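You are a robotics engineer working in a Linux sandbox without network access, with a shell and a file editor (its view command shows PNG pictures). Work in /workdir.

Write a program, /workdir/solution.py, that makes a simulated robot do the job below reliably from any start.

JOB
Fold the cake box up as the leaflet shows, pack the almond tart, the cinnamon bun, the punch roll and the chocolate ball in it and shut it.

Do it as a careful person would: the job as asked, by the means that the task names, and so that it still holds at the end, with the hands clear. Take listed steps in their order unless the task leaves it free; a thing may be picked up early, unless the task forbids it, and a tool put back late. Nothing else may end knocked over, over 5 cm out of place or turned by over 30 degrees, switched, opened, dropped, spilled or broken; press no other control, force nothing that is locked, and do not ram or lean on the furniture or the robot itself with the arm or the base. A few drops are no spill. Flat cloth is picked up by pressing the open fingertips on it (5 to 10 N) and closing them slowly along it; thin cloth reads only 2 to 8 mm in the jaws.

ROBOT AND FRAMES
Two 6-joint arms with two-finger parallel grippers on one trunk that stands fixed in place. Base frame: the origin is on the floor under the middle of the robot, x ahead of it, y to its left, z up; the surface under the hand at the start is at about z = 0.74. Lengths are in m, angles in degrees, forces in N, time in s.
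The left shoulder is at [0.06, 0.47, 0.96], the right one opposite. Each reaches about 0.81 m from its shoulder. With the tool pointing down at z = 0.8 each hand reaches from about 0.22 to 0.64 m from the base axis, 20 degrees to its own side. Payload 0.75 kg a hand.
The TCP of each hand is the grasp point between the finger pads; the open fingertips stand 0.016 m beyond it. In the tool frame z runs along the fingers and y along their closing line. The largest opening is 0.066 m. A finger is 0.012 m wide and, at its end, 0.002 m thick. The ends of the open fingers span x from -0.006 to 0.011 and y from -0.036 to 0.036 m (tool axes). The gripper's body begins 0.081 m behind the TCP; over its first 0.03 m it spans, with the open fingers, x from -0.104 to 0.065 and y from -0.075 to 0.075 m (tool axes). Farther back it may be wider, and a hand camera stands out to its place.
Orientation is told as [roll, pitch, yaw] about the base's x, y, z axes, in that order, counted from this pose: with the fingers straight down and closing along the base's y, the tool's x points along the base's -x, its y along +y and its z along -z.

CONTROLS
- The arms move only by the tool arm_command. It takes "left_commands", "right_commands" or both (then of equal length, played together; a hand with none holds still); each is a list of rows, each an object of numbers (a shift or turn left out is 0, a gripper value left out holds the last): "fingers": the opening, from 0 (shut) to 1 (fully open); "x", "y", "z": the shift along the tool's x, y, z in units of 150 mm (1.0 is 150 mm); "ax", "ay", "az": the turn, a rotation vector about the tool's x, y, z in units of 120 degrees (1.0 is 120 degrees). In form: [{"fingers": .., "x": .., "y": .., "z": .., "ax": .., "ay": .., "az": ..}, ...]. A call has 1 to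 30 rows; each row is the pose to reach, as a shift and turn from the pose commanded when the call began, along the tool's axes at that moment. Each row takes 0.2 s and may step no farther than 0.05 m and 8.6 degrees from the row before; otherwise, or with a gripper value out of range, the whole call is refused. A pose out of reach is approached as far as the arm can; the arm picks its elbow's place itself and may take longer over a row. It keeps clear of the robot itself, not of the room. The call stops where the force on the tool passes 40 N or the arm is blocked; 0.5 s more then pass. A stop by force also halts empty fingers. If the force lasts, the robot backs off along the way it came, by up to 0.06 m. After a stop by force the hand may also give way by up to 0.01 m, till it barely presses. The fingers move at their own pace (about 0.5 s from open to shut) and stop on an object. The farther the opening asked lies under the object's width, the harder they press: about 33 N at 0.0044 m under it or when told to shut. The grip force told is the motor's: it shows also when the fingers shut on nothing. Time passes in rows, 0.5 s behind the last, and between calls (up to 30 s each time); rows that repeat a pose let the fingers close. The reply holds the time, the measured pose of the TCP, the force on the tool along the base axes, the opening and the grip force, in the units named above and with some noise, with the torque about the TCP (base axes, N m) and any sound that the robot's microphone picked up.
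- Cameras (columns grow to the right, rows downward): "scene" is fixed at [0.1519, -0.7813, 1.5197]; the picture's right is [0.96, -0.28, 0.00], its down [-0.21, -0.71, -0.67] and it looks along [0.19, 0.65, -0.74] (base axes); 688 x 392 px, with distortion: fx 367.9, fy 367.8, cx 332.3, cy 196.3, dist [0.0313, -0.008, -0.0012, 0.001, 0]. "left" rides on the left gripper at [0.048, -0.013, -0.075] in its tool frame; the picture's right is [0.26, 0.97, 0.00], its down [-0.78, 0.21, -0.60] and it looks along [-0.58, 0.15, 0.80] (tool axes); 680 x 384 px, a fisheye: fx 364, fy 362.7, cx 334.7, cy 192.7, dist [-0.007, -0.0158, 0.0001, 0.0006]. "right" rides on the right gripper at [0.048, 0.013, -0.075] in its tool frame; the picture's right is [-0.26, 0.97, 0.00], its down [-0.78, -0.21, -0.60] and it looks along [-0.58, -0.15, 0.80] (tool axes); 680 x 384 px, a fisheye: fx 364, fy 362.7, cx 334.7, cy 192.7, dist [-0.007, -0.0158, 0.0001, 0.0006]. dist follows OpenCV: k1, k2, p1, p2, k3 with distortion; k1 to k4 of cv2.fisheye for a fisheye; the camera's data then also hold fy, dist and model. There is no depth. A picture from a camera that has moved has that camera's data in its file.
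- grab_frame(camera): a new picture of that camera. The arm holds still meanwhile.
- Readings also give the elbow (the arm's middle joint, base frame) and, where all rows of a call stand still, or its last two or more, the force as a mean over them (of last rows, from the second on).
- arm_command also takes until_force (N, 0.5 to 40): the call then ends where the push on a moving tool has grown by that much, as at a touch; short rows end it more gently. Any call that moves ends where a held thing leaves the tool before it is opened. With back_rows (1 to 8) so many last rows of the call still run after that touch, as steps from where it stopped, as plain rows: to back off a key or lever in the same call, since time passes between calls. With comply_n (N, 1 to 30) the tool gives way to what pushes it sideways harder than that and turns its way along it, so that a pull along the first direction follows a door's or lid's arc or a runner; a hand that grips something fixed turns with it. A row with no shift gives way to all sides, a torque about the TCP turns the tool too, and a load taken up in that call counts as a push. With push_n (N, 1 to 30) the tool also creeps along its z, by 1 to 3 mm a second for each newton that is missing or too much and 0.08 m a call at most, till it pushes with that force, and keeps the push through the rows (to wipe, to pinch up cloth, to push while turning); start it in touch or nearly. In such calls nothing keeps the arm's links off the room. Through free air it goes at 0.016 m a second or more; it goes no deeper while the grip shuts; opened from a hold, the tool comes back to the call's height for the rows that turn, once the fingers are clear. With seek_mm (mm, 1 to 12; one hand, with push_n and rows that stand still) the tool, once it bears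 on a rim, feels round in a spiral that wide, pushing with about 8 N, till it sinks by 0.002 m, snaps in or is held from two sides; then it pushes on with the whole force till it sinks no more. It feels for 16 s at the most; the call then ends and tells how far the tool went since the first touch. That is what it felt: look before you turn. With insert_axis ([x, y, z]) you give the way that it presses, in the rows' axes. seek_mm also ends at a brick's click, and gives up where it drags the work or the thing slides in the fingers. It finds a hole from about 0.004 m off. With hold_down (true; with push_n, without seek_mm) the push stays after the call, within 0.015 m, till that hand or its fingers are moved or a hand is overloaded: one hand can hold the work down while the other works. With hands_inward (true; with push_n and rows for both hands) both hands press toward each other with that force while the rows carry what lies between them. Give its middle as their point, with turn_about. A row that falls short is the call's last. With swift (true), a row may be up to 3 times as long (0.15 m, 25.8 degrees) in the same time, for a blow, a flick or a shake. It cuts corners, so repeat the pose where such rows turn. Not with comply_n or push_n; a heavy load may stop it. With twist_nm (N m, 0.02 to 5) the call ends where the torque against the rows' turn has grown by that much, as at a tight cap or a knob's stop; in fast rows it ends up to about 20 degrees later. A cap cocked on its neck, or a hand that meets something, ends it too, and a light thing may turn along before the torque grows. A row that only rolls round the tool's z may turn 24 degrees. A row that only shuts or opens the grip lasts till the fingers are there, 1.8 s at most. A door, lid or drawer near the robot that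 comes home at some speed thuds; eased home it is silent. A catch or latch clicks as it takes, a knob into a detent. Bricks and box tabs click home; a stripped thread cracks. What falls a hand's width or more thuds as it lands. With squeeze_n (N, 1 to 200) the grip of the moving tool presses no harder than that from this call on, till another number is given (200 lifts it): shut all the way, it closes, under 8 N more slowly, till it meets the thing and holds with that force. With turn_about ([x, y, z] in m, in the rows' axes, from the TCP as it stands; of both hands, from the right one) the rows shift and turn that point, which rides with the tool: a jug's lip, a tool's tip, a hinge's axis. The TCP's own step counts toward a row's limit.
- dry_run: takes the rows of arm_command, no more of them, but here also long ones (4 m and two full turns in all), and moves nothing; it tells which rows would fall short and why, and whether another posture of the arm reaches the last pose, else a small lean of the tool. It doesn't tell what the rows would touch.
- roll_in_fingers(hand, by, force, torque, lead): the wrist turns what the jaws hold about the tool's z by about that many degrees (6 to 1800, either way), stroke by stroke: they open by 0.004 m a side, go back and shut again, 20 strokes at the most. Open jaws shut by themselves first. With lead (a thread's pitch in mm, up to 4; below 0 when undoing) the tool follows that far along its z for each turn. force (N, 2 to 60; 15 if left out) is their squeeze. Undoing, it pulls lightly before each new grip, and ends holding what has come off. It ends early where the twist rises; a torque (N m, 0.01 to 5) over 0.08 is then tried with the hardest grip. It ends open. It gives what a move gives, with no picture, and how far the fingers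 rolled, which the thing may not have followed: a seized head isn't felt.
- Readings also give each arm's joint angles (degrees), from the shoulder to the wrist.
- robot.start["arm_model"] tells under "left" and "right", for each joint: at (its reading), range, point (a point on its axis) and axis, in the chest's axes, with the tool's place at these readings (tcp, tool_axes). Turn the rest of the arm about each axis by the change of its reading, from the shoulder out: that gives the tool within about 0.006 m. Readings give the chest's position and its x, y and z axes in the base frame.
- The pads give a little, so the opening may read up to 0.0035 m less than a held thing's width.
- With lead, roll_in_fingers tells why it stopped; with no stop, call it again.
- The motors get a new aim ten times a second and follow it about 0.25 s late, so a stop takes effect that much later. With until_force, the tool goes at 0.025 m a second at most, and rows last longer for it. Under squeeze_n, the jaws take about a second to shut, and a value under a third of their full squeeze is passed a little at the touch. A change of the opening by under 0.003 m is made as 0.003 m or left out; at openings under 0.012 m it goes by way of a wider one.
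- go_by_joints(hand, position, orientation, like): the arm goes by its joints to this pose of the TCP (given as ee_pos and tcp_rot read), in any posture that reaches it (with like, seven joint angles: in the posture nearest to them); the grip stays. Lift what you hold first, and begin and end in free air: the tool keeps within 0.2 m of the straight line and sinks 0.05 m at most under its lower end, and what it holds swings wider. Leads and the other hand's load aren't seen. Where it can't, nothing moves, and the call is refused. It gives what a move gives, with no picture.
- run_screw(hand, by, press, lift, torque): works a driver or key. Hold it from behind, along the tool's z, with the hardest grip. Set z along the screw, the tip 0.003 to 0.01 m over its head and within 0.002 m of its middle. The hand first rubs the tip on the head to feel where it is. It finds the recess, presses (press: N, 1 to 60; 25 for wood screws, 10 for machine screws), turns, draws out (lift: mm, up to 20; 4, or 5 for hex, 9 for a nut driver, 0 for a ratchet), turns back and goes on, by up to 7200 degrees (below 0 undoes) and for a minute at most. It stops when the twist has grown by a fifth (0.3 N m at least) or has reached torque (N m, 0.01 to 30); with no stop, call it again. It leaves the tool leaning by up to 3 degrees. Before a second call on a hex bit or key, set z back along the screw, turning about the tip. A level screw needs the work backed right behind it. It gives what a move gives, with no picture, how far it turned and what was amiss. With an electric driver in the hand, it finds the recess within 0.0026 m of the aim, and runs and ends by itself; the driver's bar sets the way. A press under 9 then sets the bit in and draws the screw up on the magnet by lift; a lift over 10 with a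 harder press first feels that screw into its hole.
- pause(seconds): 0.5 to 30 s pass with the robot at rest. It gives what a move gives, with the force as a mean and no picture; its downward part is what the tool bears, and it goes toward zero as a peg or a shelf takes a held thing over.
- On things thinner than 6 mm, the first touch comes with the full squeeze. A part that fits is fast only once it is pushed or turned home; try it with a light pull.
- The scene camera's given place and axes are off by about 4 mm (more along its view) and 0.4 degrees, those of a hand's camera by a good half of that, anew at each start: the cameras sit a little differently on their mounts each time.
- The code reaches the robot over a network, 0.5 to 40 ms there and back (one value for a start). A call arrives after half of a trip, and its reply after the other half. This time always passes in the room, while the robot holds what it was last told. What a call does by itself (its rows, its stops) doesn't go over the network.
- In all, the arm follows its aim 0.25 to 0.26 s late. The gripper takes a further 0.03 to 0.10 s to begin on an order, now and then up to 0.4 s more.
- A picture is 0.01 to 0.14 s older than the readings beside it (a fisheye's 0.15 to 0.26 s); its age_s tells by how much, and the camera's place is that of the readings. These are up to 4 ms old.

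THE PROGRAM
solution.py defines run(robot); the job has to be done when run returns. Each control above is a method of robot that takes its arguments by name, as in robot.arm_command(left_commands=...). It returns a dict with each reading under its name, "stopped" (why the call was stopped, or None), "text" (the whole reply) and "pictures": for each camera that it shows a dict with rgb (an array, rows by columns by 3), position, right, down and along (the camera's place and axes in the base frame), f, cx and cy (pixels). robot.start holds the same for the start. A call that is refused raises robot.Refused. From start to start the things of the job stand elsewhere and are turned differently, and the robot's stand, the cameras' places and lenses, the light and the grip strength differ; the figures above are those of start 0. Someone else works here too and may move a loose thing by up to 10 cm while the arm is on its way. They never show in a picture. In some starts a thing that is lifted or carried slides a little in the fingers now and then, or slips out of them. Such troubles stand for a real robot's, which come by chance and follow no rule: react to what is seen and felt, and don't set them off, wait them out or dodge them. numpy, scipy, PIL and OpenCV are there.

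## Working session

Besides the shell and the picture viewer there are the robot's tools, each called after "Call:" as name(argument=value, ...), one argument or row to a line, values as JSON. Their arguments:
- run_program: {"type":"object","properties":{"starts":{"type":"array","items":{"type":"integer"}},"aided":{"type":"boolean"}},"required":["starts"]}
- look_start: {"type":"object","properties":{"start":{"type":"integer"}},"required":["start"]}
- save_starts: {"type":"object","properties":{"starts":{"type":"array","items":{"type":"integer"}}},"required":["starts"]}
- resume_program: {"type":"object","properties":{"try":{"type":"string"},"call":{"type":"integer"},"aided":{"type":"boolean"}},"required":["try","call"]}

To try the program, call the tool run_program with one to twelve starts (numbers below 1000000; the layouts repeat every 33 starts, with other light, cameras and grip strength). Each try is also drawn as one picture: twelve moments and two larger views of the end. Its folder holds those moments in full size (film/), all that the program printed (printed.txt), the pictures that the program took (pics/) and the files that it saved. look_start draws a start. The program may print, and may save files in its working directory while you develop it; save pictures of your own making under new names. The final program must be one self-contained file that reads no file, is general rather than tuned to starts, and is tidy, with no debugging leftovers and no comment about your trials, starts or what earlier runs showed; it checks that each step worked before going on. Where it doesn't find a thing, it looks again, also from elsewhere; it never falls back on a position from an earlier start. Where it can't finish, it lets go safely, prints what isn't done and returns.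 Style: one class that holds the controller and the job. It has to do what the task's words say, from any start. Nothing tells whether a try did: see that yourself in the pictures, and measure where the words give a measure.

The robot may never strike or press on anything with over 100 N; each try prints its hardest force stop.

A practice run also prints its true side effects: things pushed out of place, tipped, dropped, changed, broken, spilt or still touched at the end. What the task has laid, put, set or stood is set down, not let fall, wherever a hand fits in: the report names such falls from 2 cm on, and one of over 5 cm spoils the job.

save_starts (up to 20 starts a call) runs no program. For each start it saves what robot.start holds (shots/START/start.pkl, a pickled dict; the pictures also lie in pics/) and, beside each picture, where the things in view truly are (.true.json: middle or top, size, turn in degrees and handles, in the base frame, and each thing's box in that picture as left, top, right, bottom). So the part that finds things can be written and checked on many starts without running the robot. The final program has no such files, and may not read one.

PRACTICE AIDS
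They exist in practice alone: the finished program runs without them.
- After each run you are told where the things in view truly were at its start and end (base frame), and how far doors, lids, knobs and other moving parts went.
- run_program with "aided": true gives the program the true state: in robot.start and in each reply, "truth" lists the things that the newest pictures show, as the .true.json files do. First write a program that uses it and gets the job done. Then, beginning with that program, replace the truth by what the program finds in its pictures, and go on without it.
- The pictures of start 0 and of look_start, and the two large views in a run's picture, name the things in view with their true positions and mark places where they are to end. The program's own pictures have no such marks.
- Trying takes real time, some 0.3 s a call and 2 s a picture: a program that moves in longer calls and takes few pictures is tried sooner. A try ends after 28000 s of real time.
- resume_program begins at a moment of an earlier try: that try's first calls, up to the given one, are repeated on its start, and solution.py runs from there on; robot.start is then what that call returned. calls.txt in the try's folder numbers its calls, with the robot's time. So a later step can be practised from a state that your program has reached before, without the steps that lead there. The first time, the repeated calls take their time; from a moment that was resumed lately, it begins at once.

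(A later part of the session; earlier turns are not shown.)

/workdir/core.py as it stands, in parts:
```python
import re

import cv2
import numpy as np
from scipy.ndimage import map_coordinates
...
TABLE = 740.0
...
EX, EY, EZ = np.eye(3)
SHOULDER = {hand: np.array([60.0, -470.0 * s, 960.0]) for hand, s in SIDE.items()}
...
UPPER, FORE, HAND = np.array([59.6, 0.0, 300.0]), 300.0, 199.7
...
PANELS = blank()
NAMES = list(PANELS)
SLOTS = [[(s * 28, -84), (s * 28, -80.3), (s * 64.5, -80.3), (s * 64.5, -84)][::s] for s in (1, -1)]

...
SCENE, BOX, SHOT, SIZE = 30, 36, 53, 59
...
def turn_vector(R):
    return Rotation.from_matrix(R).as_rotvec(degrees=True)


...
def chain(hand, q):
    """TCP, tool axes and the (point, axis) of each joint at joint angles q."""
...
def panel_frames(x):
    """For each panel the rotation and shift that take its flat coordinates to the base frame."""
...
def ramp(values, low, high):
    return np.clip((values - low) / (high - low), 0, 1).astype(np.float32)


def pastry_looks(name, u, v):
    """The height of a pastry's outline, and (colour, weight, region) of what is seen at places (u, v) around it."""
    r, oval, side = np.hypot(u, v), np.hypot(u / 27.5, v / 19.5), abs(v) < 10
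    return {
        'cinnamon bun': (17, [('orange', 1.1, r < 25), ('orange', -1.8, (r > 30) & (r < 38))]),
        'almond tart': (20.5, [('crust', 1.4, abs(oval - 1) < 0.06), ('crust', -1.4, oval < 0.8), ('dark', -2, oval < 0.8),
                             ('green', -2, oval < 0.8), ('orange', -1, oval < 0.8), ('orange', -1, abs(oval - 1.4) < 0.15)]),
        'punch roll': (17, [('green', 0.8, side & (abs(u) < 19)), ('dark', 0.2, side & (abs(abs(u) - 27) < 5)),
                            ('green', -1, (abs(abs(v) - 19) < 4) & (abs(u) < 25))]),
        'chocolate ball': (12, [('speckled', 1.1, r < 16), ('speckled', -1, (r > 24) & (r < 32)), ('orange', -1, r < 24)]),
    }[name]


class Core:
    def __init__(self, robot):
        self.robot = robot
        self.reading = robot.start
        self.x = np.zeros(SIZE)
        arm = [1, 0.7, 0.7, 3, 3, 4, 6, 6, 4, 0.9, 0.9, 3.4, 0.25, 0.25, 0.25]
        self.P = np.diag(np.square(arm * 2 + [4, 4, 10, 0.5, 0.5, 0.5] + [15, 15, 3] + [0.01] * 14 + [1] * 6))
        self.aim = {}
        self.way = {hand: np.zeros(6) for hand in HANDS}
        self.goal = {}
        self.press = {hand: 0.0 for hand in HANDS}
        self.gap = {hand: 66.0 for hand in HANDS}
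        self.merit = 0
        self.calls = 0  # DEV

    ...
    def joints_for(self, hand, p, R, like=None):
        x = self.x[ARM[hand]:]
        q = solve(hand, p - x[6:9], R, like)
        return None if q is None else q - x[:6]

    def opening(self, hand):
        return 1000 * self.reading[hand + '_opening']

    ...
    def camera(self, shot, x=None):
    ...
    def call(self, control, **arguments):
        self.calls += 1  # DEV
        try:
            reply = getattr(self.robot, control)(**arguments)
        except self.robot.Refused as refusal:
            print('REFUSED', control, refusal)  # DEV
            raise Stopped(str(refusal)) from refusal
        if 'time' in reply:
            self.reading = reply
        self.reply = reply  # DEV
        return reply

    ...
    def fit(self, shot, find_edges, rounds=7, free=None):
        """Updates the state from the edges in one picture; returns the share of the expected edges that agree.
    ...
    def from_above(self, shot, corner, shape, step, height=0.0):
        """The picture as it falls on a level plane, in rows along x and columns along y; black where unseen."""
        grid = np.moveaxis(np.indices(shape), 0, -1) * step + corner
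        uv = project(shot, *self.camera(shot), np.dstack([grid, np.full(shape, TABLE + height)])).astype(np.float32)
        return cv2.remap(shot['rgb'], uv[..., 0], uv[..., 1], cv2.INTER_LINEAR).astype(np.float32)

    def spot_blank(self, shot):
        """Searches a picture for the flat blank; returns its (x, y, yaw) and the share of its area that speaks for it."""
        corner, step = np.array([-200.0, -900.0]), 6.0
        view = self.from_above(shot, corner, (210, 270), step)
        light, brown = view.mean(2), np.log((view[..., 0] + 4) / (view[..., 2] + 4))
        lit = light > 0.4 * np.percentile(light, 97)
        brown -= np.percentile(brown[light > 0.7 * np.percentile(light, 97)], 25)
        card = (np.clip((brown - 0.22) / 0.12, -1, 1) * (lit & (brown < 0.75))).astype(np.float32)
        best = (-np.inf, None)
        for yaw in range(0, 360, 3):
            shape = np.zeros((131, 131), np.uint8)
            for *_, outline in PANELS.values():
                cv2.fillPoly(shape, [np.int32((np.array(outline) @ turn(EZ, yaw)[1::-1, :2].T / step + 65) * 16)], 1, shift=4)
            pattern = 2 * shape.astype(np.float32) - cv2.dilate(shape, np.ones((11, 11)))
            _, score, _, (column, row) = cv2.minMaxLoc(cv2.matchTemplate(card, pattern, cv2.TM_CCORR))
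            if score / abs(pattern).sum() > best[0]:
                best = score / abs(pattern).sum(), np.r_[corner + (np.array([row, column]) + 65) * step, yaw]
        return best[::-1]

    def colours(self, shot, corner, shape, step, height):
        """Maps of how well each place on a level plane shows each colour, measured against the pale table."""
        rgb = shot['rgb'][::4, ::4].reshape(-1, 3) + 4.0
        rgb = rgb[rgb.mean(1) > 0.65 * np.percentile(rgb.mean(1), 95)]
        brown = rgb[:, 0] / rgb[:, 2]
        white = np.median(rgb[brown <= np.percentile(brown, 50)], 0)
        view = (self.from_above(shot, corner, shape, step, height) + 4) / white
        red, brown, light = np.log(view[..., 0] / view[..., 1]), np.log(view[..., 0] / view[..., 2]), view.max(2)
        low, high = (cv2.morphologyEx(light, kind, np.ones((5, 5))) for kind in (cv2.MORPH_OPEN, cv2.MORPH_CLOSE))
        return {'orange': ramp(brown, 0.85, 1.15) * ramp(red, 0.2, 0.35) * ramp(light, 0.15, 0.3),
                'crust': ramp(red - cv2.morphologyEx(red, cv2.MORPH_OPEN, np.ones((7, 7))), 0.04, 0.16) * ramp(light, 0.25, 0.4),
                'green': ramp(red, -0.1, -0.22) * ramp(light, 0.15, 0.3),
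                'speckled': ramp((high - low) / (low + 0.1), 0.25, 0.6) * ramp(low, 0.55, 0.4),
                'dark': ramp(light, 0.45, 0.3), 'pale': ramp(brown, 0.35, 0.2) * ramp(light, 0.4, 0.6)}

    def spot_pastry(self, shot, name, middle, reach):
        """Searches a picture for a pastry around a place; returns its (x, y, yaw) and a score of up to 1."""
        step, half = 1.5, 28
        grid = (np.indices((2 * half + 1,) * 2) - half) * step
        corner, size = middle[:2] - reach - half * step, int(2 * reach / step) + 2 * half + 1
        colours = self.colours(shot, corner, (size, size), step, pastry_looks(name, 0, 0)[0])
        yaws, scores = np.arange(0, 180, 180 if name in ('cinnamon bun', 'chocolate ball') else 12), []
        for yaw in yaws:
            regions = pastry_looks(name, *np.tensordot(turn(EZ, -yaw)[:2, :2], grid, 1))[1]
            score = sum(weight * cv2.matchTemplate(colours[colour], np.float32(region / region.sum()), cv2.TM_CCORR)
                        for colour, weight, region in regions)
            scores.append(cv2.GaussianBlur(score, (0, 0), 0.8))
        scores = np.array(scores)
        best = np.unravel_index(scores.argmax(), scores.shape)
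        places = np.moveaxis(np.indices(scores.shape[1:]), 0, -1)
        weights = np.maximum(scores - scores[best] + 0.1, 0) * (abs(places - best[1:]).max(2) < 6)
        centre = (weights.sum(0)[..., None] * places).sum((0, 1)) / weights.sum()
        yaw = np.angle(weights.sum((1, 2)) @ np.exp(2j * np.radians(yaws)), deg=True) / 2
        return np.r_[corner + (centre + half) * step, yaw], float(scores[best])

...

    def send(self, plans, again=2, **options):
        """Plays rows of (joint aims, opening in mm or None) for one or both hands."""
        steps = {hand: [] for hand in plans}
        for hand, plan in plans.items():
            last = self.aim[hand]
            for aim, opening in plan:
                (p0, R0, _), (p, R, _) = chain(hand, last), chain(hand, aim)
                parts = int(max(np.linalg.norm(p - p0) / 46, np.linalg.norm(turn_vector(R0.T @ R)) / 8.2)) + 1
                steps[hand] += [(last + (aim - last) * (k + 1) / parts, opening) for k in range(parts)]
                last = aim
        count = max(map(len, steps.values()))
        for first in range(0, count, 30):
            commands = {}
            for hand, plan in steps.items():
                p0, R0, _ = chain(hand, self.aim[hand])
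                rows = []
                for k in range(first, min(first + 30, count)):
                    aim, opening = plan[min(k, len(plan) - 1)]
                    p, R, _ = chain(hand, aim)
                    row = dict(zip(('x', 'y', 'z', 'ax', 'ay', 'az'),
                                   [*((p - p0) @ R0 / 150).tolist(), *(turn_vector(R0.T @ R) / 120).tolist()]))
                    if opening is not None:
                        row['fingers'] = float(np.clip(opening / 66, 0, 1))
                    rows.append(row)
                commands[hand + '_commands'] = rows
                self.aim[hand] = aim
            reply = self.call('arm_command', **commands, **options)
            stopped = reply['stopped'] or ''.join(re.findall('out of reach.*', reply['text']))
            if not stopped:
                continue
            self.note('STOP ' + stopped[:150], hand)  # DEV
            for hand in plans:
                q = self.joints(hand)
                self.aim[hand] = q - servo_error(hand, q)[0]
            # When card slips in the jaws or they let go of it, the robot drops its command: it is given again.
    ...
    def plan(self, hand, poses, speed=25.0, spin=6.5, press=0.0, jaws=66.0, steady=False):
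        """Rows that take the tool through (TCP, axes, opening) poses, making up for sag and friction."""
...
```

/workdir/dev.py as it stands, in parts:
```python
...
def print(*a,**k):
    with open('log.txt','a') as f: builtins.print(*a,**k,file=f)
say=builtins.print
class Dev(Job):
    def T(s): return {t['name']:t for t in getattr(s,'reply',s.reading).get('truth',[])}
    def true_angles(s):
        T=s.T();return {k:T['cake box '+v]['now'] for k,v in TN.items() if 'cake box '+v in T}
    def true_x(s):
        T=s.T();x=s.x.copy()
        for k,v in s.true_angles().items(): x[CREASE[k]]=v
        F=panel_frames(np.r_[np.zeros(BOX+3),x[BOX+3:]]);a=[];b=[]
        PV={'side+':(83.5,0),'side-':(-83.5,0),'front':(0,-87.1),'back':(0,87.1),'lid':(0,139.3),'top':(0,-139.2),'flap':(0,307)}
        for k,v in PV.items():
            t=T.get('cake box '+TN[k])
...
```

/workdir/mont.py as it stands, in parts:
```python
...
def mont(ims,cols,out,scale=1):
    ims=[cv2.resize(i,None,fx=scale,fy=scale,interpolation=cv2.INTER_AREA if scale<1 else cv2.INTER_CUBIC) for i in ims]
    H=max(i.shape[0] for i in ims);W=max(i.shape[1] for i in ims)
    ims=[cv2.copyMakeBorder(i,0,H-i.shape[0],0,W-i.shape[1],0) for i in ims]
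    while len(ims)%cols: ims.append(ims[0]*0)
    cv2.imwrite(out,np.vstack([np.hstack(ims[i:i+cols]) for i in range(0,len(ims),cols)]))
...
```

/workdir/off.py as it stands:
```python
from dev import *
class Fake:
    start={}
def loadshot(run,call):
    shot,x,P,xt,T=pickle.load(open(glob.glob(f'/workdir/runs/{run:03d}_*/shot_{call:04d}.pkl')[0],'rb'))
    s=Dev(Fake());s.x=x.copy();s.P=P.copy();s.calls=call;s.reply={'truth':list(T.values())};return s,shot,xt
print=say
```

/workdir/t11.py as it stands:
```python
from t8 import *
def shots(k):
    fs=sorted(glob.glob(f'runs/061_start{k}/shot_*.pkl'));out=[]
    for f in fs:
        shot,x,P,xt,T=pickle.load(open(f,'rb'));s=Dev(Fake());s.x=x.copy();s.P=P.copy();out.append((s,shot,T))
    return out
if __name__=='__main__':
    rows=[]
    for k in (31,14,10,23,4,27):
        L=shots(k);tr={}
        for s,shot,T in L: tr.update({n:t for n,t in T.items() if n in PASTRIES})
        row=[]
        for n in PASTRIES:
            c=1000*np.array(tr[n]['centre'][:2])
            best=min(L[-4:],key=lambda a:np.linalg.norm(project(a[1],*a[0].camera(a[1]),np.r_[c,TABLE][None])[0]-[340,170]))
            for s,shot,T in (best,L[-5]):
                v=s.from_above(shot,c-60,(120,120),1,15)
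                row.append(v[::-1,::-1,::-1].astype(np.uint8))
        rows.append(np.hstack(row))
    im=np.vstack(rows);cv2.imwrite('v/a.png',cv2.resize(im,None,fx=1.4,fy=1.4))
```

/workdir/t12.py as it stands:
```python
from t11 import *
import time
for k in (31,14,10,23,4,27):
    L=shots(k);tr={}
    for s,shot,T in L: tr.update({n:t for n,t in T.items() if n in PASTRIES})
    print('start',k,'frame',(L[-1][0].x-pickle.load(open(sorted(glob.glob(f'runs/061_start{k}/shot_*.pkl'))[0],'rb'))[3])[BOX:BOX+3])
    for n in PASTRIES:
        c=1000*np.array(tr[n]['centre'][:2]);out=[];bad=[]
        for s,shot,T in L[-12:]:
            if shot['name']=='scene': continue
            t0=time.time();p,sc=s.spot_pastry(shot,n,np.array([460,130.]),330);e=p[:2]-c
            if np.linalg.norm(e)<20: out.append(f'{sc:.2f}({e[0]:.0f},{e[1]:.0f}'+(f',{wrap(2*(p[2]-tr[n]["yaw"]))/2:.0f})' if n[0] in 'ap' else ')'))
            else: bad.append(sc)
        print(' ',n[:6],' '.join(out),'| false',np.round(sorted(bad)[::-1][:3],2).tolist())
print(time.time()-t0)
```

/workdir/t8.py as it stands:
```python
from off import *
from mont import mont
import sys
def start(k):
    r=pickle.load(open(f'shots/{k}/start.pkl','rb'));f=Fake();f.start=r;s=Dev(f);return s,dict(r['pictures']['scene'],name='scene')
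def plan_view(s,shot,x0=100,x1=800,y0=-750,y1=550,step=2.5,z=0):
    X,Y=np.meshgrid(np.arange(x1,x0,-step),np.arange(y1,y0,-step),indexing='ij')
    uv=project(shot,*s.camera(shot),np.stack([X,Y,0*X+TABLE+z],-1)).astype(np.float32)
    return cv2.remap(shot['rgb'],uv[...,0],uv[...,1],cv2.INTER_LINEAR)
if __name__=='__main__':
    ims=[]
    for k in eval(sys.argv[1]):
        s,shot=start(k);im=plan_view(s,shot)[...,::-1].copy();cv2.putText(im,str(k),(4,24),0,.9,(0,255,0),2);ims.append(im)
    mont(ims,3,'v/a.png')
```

```bash
cd /workdir && cp core.py core_v8.py && cp job.py job_v8.py && python3 - <<'E'
s=open('core.py').read()
# colours: bare
s=s.replace("'pale': ramp(brown, 0.35, 0.2) * ramp(light, 0.4, 0.6)}","'bare': ramp(brown, 0.75, 0.6) * ramp(light, 0.4, 0.55)}")
# spot_box
a=s.index("    def spot_blank");b=s.index("    def colours")
s=s[:a]+'''    def spot_box(self, shot, reach, yaws):
        """Searches a picture for the box as it is folded; returns its (x, y, yaw) and the share of its area that speaks for it."""
        x, eye, step, half = self.x.copy(), self.camera(shot)[0], 6.0, 75
        corner, size = x[BOX:BOX + 2] - reach - half * step, int(2 * reach / step) + 2 * half + 1
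        view = self.from_above(shot, corner, (size, size), step)
        light, brown = view.mean(2), np.log((view[..., 0] + 4) / (view[..., 2] + 4))
        bright = np.percentile(light[light > 0], 95) if light.any() else 1.0
        brown -= np.percentile(brown[light >= min(0.7 * bright, light.max())], 20)
        card = (np.clip((brown - 0.22) / 0.12, -1, 1) * ((light > 0.4 * bright) & (brown < 0.75))).astype(np.float32)
        found = []
        for x[BOX + 2] in yaws:
            shape = np.zeros((2 * half + 1,) * 2, np.uint8)
            for name, (R, t) in panel_frames(x).items():
                rays = np.array(PANELS[name][3]) @ R[:, :2].T + t - eye
                shadow = eye[:2] + rays[:, :2] * (TABLE - eye[2]) / np.minimum(rays[:, 2:], -20) - x[BOX:BOX + 2]
                cv2.fillPoly(shape, [np.int32((shadow[:, ::-1] / step + half) * 16)], 1, shift=4)
            pattern = 2 * shape.astype(np.float32) - cv2.dilate(shape, np.ones((11, 11)))
            _, score, _, (column, row) = cv2.minMaxLoc(cv2.matchTemplate(card, pattern, cv2.TM_CCORR))
            found.append((np.r_[corner + (np.array([row, column]) + half) * step, x[BOX + 2]], score / abs(pattern).sum()))
        return max(found, key=lambda fit: fit[1])

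'''+s[b:]
# row helper
a=s.index("    def send(");
s=s[:a]+'''    def row(self, hand, aim, opening=None):
        """A row of a command that takes a hand to these joint angles and this opening."""
        (p0, R0, _), (p, R, _) = chain(hand, self.aim[hand]), chain(hand, aim)
        values = [*((p - p0) @ R0 / 150).tolist(), *(turn_vector(R0.T @ R) / 120).tolist()]
        if opening is not None:
            values.append(float(np.clip(opening / 66, 0, 1)))
        return dict(zip(('x', 'y', 'z', 'ax', 'ay', 'az', 'fingers'), values))

    def reaches(self, hand, p, R):
        """Whether a hand can take a pose with some room to spare."""
        q = self.joints_for(hand, p - 4 * EX, R)
        if q is None or abs(q[5]) > 165 or np.linalg.norm(p - HAND * R[:, 2] - SHOULDER[hand]) > 585:
            return False
        with suppress(Stopped):
            return 'no clear posture' not in self.call('dry_run', **{hand + '_commands': [self.row(hand, q)]})['text']

'''+s[a:]
a=s.index("                p0, R0, _ = chain(hand, self.aim[hand])\n                rows = []");b=s.index("            reply = self.call('arm_command'")
s=s[:a]+'''                rows = [plan[min(k, len(plan) - 1)] for k in range(first, min(first + 30, count))]
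                commands[hand + '_commands'] = [self.row(hand, *row) for row in rows]
                self.aim[hand] = rows[-1][0]
'''+s[b:]
s=s.replace("import re\n\nimport cv2","import re\nfrom contextlib import suppress\n\nimport cv2")
s=s.replace('''            self.reading = reply
        self.reply = reply  # DEV''','''            self.reading = reply
        self.clicks += ''.join(re.findall('heard:.*', reply['text'])).count('click')
        self.reply = reply if control != 'dry_run' else self.reply  # DEV''')
s=s.replace("        self.merit = 0\n","        self.merit = self.clicks = 0\n        self.places = {}\n        self.bare = np.zeros(MAP_SHAPE, np.float32)\n")
s=s.replace("SLOTS = [[","MAP_CORNER, MAP_SHAPE, MAP_STEP = np.array([200.0, -100.0]), (45, 58), 10.0\nSLOTS = [[")
s=s.replace("            print('REFUSED', control, refusal)  # DEV","            self.log('REFUSED', control, refusal)  # DEV")
open('core.py','w').write(s)
s=open('dev.py').read()
s=s.replace("class Dev(Job):\n","class Dev(Job):\n    def log(s,*a): print(f'[{s.calls}]',*a)\n")
open('dev.py','w').write(s)
E
cat t10.py; sed -n 1,30p lay.py
```

```text
from t8 import *
from lay import things
for k in eval(sys.argv[1]):
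    s,shot=start(k);T=things(k);b=T['cake box'];t0=time.time()
    tr=np.array([b['centre'][0]*1000,b['centre'][1]*1000,b['yaw']])
    place,share=s.spot_blank(shot);e=place-tr;e[2]=wrap(e[2]);t1=time.time()-t0
    s.x[BOX:BOX+3]=place;sh=s.fit_box(shot);e2=s.x[BOX:BOX+3]-tr;e2[2]=wrap(e2[2])
    out=[]
    for h in HANDS[::-1]:
        shot=dict(s.reading['pictures'][h],name=h,joints=s.joints(h),opening=s.opening(h))
        a=s.fit_fingers(shot);p,q=s.spot_blank(shot);d=p-tr;d[2]=wrap(d[2]);out.append(f'{h} fing {a:.2f} coarse {q:.2f} {d} fit {s.fit_box(shot):.2f}')
    print(k,f'{share:.2f}',e,f'{t1:.1f}s fit {sh:.2f}',e2,*out)
import json,glob,numpy as np,cv2
from core import *
def things(k):
    T={}
    for f in glob.glob(f'shots/{k}/pics/*.true.json'):
        for t in json.load(open(f))['things']: T[t['name']]=t
    return T
if __name__=='__main__':
  ims=[]
  for k in range(33):
    T=things(k);im=np.full((300,200,3),255,np.uint8)
    P=lambda p:(int(p[0]/4.5),int(120-p[1]/4.5))
    b=T.get('cake box')
    if b:
        x=np.zeros(SIZE);x[BOX:BOX+3]=[b['centre'][0]*1000,b['centre'][1]*1000,b['yaw']];F=panel_frames(x)
        for n in NAMES: cv2.polylines(im,[np.int32([P(F[n][0]@[*c,0]+F[n][1]) for c in PANELS[n][3]])],True,(0,100,200))
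    for n,t in T.items():
        if n in('almond tart','cinnamon bun','punch roll','chocolate ball'): cv2.circle(im,P(np.array(t['centre'])*1000),6,(0,0,255),-1)
        elif 'leaflet' in n or not n.startswith('cake'):
            if 'centre' not in t: continue
            c=np.array(t['centre'])*1000;R=turn(EZ,t['yaw']);sx,sy=np.array(t['size'][:2])*500
            cv2.polylines(im,[np.int32([P(c+R@[a*sx,d*sy,0]) for a,d in((1,1),(1,-1),(-1,-1),(-1,1))])],True,(0,150,0) if 'leaflet' in n else (255,0,255))
    for s in(1,-1): cv2.circle(im,P((60,470*s)),int(600/4.5),(200,150,150))
    cv2.line(im,P((180,600)),P((180,-600)),(0,0,0));cv2.putText(im,str(k),(2,14),0,.5,(0,0,0));cv2.rectangle(im,(0,0),(199,299),(0,0,0))
    ims.append(im)
  from mont import mont
  mont(ims,9,'v/a.png')
```

```bash
cd /workdir && ls runs/059_start28/shot_* | tr '\n' ' ' | sed 's#runs/059_start28/shot_##g'; cat > t15.py <<'E'
from off import *
from mont import mont
ims=[]
for f in sorted(glob.glob('runs/059_start28/shot_*.pkl')):
    c=int(f[-8:-4]);s,shot,xt=loadshot(59,c)
    if shot['name']=='scene': continue
    out=[]
    for n,t in s.T().items():
        if n in PASTRIES:
            p=np.array(t['centre'][:2])*1000;q,sc=s.spot_pastry(shot,n,p,100);out.append(f'{n[:5]} {sc:.2f} {q[:2]-p}')
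    print(c,shot['name'],*out)
    if c>1020: ims.append(shot['rgb'][...,::-1])
mont(ims[-4:],2,'v/a.png')
E
python3 t15.py
```

```text
0957.pkl 0960.pkl 0973.pkl 0984.pkl 1006.pkl 1011.pkl 1022.pkl 1034.pkl 1046.pkl 1057.pkl 1061.pkl 960 left almon 0.89 [-3.   1.7] cinna 0.82 [-5.5  2.4] punch 0.20 [-64.  -35.5] choco 0.03 [95.8 -1.1]
973 left almon 0.73 [-4.6  1.3] cinna 0.80 [-6.   1.5] punch 0.97 [-0.8  3.5] choco 0.95 [-5.1  2.1]
984 left almon 0.12 [ 40.6 -11.4] cinna 0.90 [-3.8  3.1] punch 0.20 [-35.5 -13. ] choco 0.02 [ 78.7 -11.4]
1006 right almon 0.16 [-46.1   7.6] cinna 0.02 [-89.5 -68.5] punch 0.20 [ -4. -22.] choco 0.24 [ -7.1 -14.3]
1011 left almon 0.15 [36.6 12.6] cinna 0.92 [-5.7  3.3] punch 0.20 [-35.5 -13. ] choco 0.01 [ 95.9 -13. ]
1022 left almon 0.89 [-4.8  2.3] cinna 0.41 [58.7 65.4] punch 0.20 [-11.5  62. ] choco 0.04 [ 67.3 -46. ]
1034 left almon 0.26 [ 0.9 83.2] cinna 0.08 [-96.5  96.5] punch 0.97 [-0.8  0.5] choco 0.71 [-1.8  3.8]
1046 left almon 0.33 [-0.9  1.2] cinna 0.49 [-11.7  16.4] punch 0.64 [-1.8  5.5] choco 0.95 [-5.2  0.8]
1057 left almon 0.07 [-0.5  2.5] cinna 0.69 [-4.3  3.9] punch 0.93 [-0.4 -0.9] choco 0.59 [0.6 1.5]
1061 right almon 0.24 [-0.7  0.6] cinna 0.67 [-0.1  0.4] punch 0.83 [ 1.7 -3. ] choco 0.10 [-52.9 -96.7]
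```

View /workdir/v/a.png

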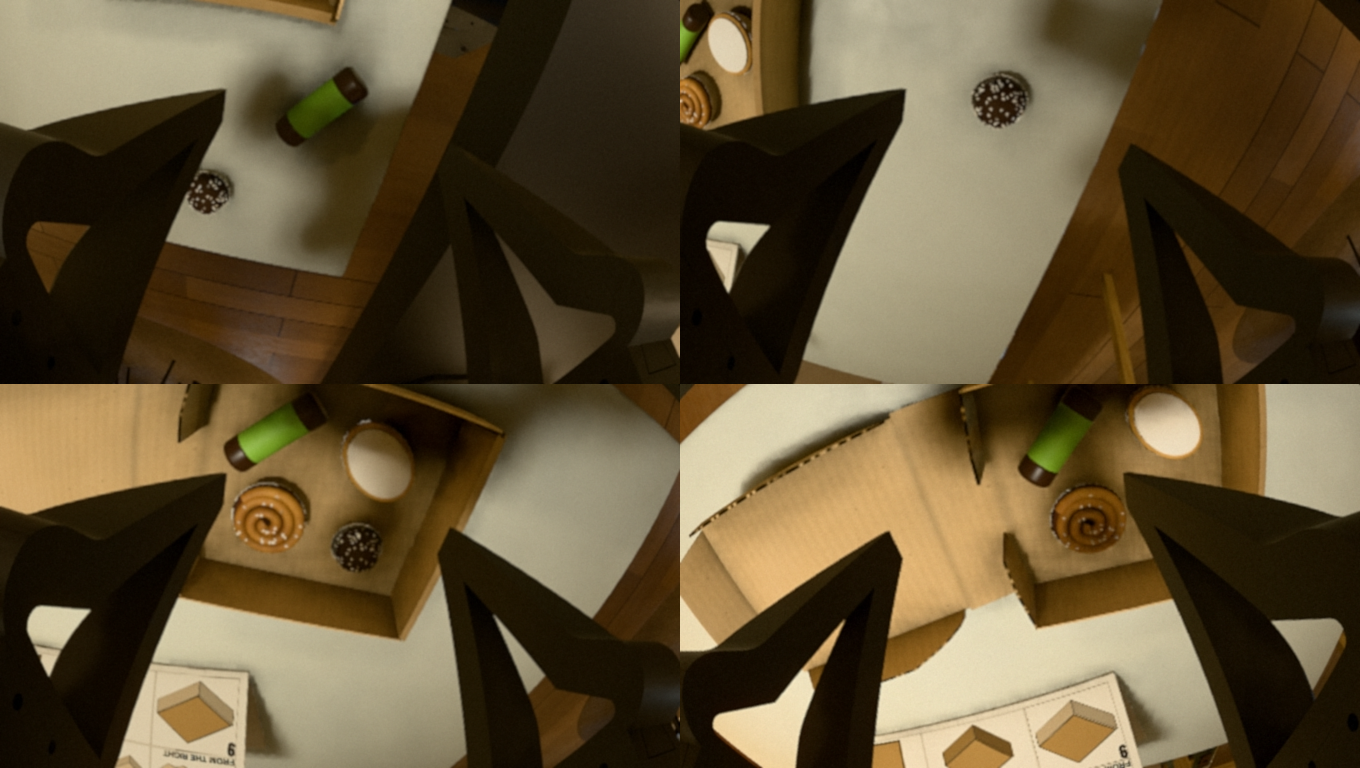

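```bash
cd /workdir && python3 - <<'E'
s=open('core.py').read()
a=s.index("        'cinnamon bun': (17");b=s.index("    }[name]")
s=s[:a]+'''        'almond tart': (22, [('icing', 1, oval < 0.9), ('icing', -1.5, abs(oval - 1.3) < 0.17)]),
        'cinnamon bun': (17, [('orange', 1.1, r < 25), ('orange', -1.6, abs(r - 34) < 4)]),
        'punch roll': (17, [('green', 0.8, side & (abs(u) < 19)), ('dark', 0.2, side & (abs(abs(u) - 27) < 5)),
                            ('green', -1, (abs(abs(v) - 19) < 4) & (abs(u) < 25))]),
        'chocolate ball': (12, [('speckled', 1.1, r < 16), ('speckled', -1, abs(r - 28) < 4), ('orange', -0.6, r < 16)]),
'''+s[b:]
a=s.index("        low, high = (cv2.morph");b=s.index("    def spot_pastry")
s=s[:a]+'''        shade = light / np.maximum(filled(light, 31), 0.3)
        low, high = -filled(-shade, 5), filled(shade, 5)
        return {'orange': ramp(brown + filled(-brown, 41), 0.3, 0.6) * ramp(brown, 0.85, 1.15) * ramp(red, 0.25, 0.4) * ramp(light, 0.12, 0.25),
                'icing': ramp(filled(red, 31) - red, 0.08, 0.16) * ramp(red, -0.15, -0.05) * ramp(shade, 0.6, 0.75) * ramp(light, 0.3, 0.45),
                'green': ramp(red, -0.1, -0.22) * ramp(light, 0.12, 0.25),
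                'speckled': ramp((high - low) / (low + 0.1), 0.25, 0.6) * ramp(low, 0.55, 0.4),
                'dark': ramp(shade, 0.5, 0.35), 'bare': ramp(brown, 0.75, 0.6) * ramp(light, 0.4, 0.55)}

'''+s[b:]
s=s.replace("def pastry_looks(",'''def filled(image, size):
    """The image with all hollows narrower than `size` filled up."""
    return cv2.morphologyEx(np.float32(image), cv2.MORPH_CLOSE, np.ones((size, size)))


def pastry_looks(''')
open('core.py','w').write(s)
E
python3 t15.py; sed -i 's/if np.linalg.norm(e)<20/if np.linalg.norm(e)<35/; s/if shot\[.name.\]==.scene.: continue/if shot["name"]=="scene": continue/' t12.py; python3 t12.py | sed 's/([-0-9,]*)//g'
```

```text
960 left almon 0.72 [-3.2  2.3] cinna 0.73 [-5.7  2.2] punch 0.20 [-26.5 -37. ] choco 0.00 [87.5 -2.5]
973 left almon 0.34 [-14.5  11.6] cinna 0.70 [-6.2  1.5] punch 0.95 [-0.9  3.4] choco 0.94 [-5.2  2.3]
984 left almon 0.07 [3.9 7.8] cinna 0.85 [-3.9  3. ] punch 0.20 [-35.5 -13. ] choco 0.01 [80. -4.]
1006 right almon 0.11 [ 97.7 -44.1] cinna 0.01 [42.5  6.6] punch 0.20 [-17.5  12.5] choco 0.35 [ -6.8 -14.3]
1011 left almon 0.39 [81.5 98.5] cinna 0.88 [-5.6  3.2] punch 0.20 [-35.5 -13. ] choco 0.01 [95.8 -8.5]
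1022 left almon 0.85 [-6.   2.5] cinna 0.33 [58.8 66.8] punch 0.20 [ 62.  -38.5] choco 0.05 [ 65.8 -45.9]
1034 left almon 0.65 [-41.5  85.1] cinna 0.05 [-96.4  96.2] punch 0.95 [-0.8  0.5] choco 0.65 [-2.1  3.8]
1046 left almon 0.52 [-8.5 -2.6] cinna 0.44 [-8.  12.2] punch 0.64 [-1.9  5.4] choco 0.90 [-5.6  0.9]
1057 left almon 0.60 [-2.4  1.4] cinna 0.60 [-4.   3.6] punch 0.94 [-0.5 -0.8] choco 0.67 [-1.7  3.3]
1061 right almon 0.72 [-1.3  1.1] cinna 0.84 [-1.   0.4] punch 0.81 [ 0.5 -2.8] choco 0.22 [-95.  -61.1]
start 31 frame [ -1.3  -3.6 359.8]
  cinnam 0.90 0.88 0.91 0.91 | false [0.56, 0.5, 0.48]
  almond  | false [0.79, 0.76, 0.75]
  punch  0.44 0.93 0.94 0.90 0.34 0.94 0.80 | false [0.2, 0.2, 0.2]
  chocol 0.95 0.35 0.53 0.76 0.88 0.40 0.87 | false [0.26, 0.25, 0.24]
start 14 frame [0.9 3.3 0.4]
  cinnam 0.94 0.78 0.85 0.90 | false [0.51, 0.29, 0.18]
  almond 0.97 0.75 | false [0.84, 0.71, 0.64]
  punch  0.31 0.23 0.93 0.92 0.50 0.53 0.93 | false [0.2, 0.2, 0.2]
  chocol 0.60 0.86 0.94 0.68 0.85 0.93 | false [0.32, 0.2, 0.11]
start 10 frame [-0.5  2.8  0.1]
  cinnam 0.82 0.99 0.94 0.87 0.87 | false [0.45, 0.39, 0.33]
  almond 0.77 0.60 0.70 | false [0.74, 0.74, 0.73]
  punch  0.71 0.81 0.63 | false [0.24, 0.24, 0.2]
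  chocol 1.01 0.77 0.76 0.94 0.69 0.55 0.77 0.56 0.70 0.87 | false [0.32]
start 23 frame [4.8 1.4 0.4]
  cinnam 0.57 0.54 0.62 0.73 0.71 0.88 | false [0.56, 0.55, 0.4]
  almond 0.76 0.70 | false [0.76, 0.74, 0.72]
  punch  0.87 0.91 0.90 0.92 0.93 0.93 | false [0.63, 0.53, 0.35]
  chocol 0.78 0.64 0.83 0.73 0.60 0.76 1.00 0.96 0.93 | false [0.21, 0.14]
start 4 frame [ -3.3   3.7 360.1]
  cinnam 0.66 0.71 0.57 0.77 0.41 | false [0.5, 0.49, 0.38]
  almond 0.75 0.75 0.84 0.90 | false [0.83, 0.82, 0.74]
  punch  0.80 0.93 0.57 0.32 0.93 0.81 | false [0.2, 0.2, 0.2]
  chocol 0.10 0.95 0.95 0.97 | false [0.54, 0.31, 0.25]
start 27 frame [ -2.5  -2.9 360.2]
  cinnam 0.14 0.74 0.58 0.80 0.72 0.84 | false [0.63, 0.61, 0.5]
  almond 0.66 0.71 | false [0.87, 0.75, 0.73]
  punch  0.58 0.27 0.62 0.95 0.96 | false [0.2, 0.2, 0.2]
  chocol 0.64 0.81 0.96 0.45 0.80 0.99 0.68 1.03 | false [0.29, 0.22, 0.15]
0.04169034957885742
```

```bash
cd /workdir && python3 - <<'E'
s=open('core.py').read()
a=s.index("        'almond tart': (22");b=s.index("        'cinnamon bun': (17")
s=s[:a]+'''        'almond tart': (21, [('crust', 1.2, abs(oval - 1) < 0.06), ('crust', -1.5, oval < 0.8), ('dark', -2, oval < 0.8),
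                             ('green', -2, oval < 0.8), ('orange', -1, oval < 0.8)]),
'''+s[b:]
a=s.index("                'icing':");b=s.index("                'green':")
s=s[:a]+'''                'crust': ramp(red - cv2.erode(np.float32(red), np.ones((5, 5))), 0.08, 0.2) * ramp(light, 0.2, 0.35),
'''+s[b:]
open('core.py','w').write(s)
E
python3 t15.py | cut -c1-60;  python3 t12.py | grep -v "^  [cp]"
```

```text
960 left almon 0.66 [-3.3  1.6] cinna 0.73 [-5.7  2.2] punch
973 left almon 0.55 [-5.2  0.7] cinna 0.70 [-6.2  1.5] punch
984 left almon 0.20 [90.9 86.7] cinna 0.85 [-3.9  3. ] punch
1006 right almon 0.14 [-46.1   7.6] cinna 0.01 [42.5  6.6] p
1011 left almon 0.27 [34.6 99. ] cinna 0.88 [-5.6  3.2] punc
1022 left almon 0.72 [-5.1  2.3] cinna 0.33 [58.8 66.8] punc
1034 left almon 0.28 [-39.1  85.6] cinna 0.05 [-96.4  96.2] 
1046 left almon 0.62 [-2.9 -1.1] cinna 0.44 [-8.  12.2] punc
1057 left almon 0.72 [-0.6  2.1] cinna 0.60 [-4.   3.6] punc
1061 right almon 0.73 [-0.2  0.8] cinna 0.84 [-1.   0.4] pun
start 31 frame [ -1.3  -3.6 359.8]
  almond 0.59(-2,-4,-3) 0.68(0,-2,0) | false [0.39, 0.37, 0.36]
start 14 frame [0.9 3.3 0.4]
  almond 0.77(-3,3,-1) 0.32(0,2,-19) 0.72(-2,2,-1) | false [0.38, 0.28, 0.27]
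start 10 frame [-0.5  2.8  0.1]
  almond 0.75(-1,2,2) 0.45(-2,1,12) 0.56(-2,3,-0) 0.72(-2,2,2) 0.63(-2,1,1) | false [0.37, 0.34, 0.33]
start 23 frame [4.8 1.4 0.4]
  almond 0.61(-7,2,1) 0.62(3,2,4) 0.72(3,2,0) 0.69(4,3,1) 0.43(3,3,3) 0.70(4,3,1) 0.57(4,2,4) | false [0.43, 0.35, 0.33]
start 4 frame [ -3.3   3.7 360.1]
  almond 0.53(8,-5,6) 0.45(-8,6,8) 0.58(-7,3,-1) 0.67(-7,4,4) 0.70(-6,5,0) 0.58(-7,4,-1) 0.49(-8,5,4) | false [0.39, 0.27, 0.27]
start 27 frame [ -2.5  -2.9 360.2]
  almond 0.57(-1,-6,1) 0.64(-2,-3,-2) 0.50(-5,-2,3) 0.56(-5,-5,-0) 0.68(-3,-5,1) 0.66(-2,-7,0) 0.39(1,-5,7) | false [0.33, 0.3, 0.28]
0.04503154754638672
```

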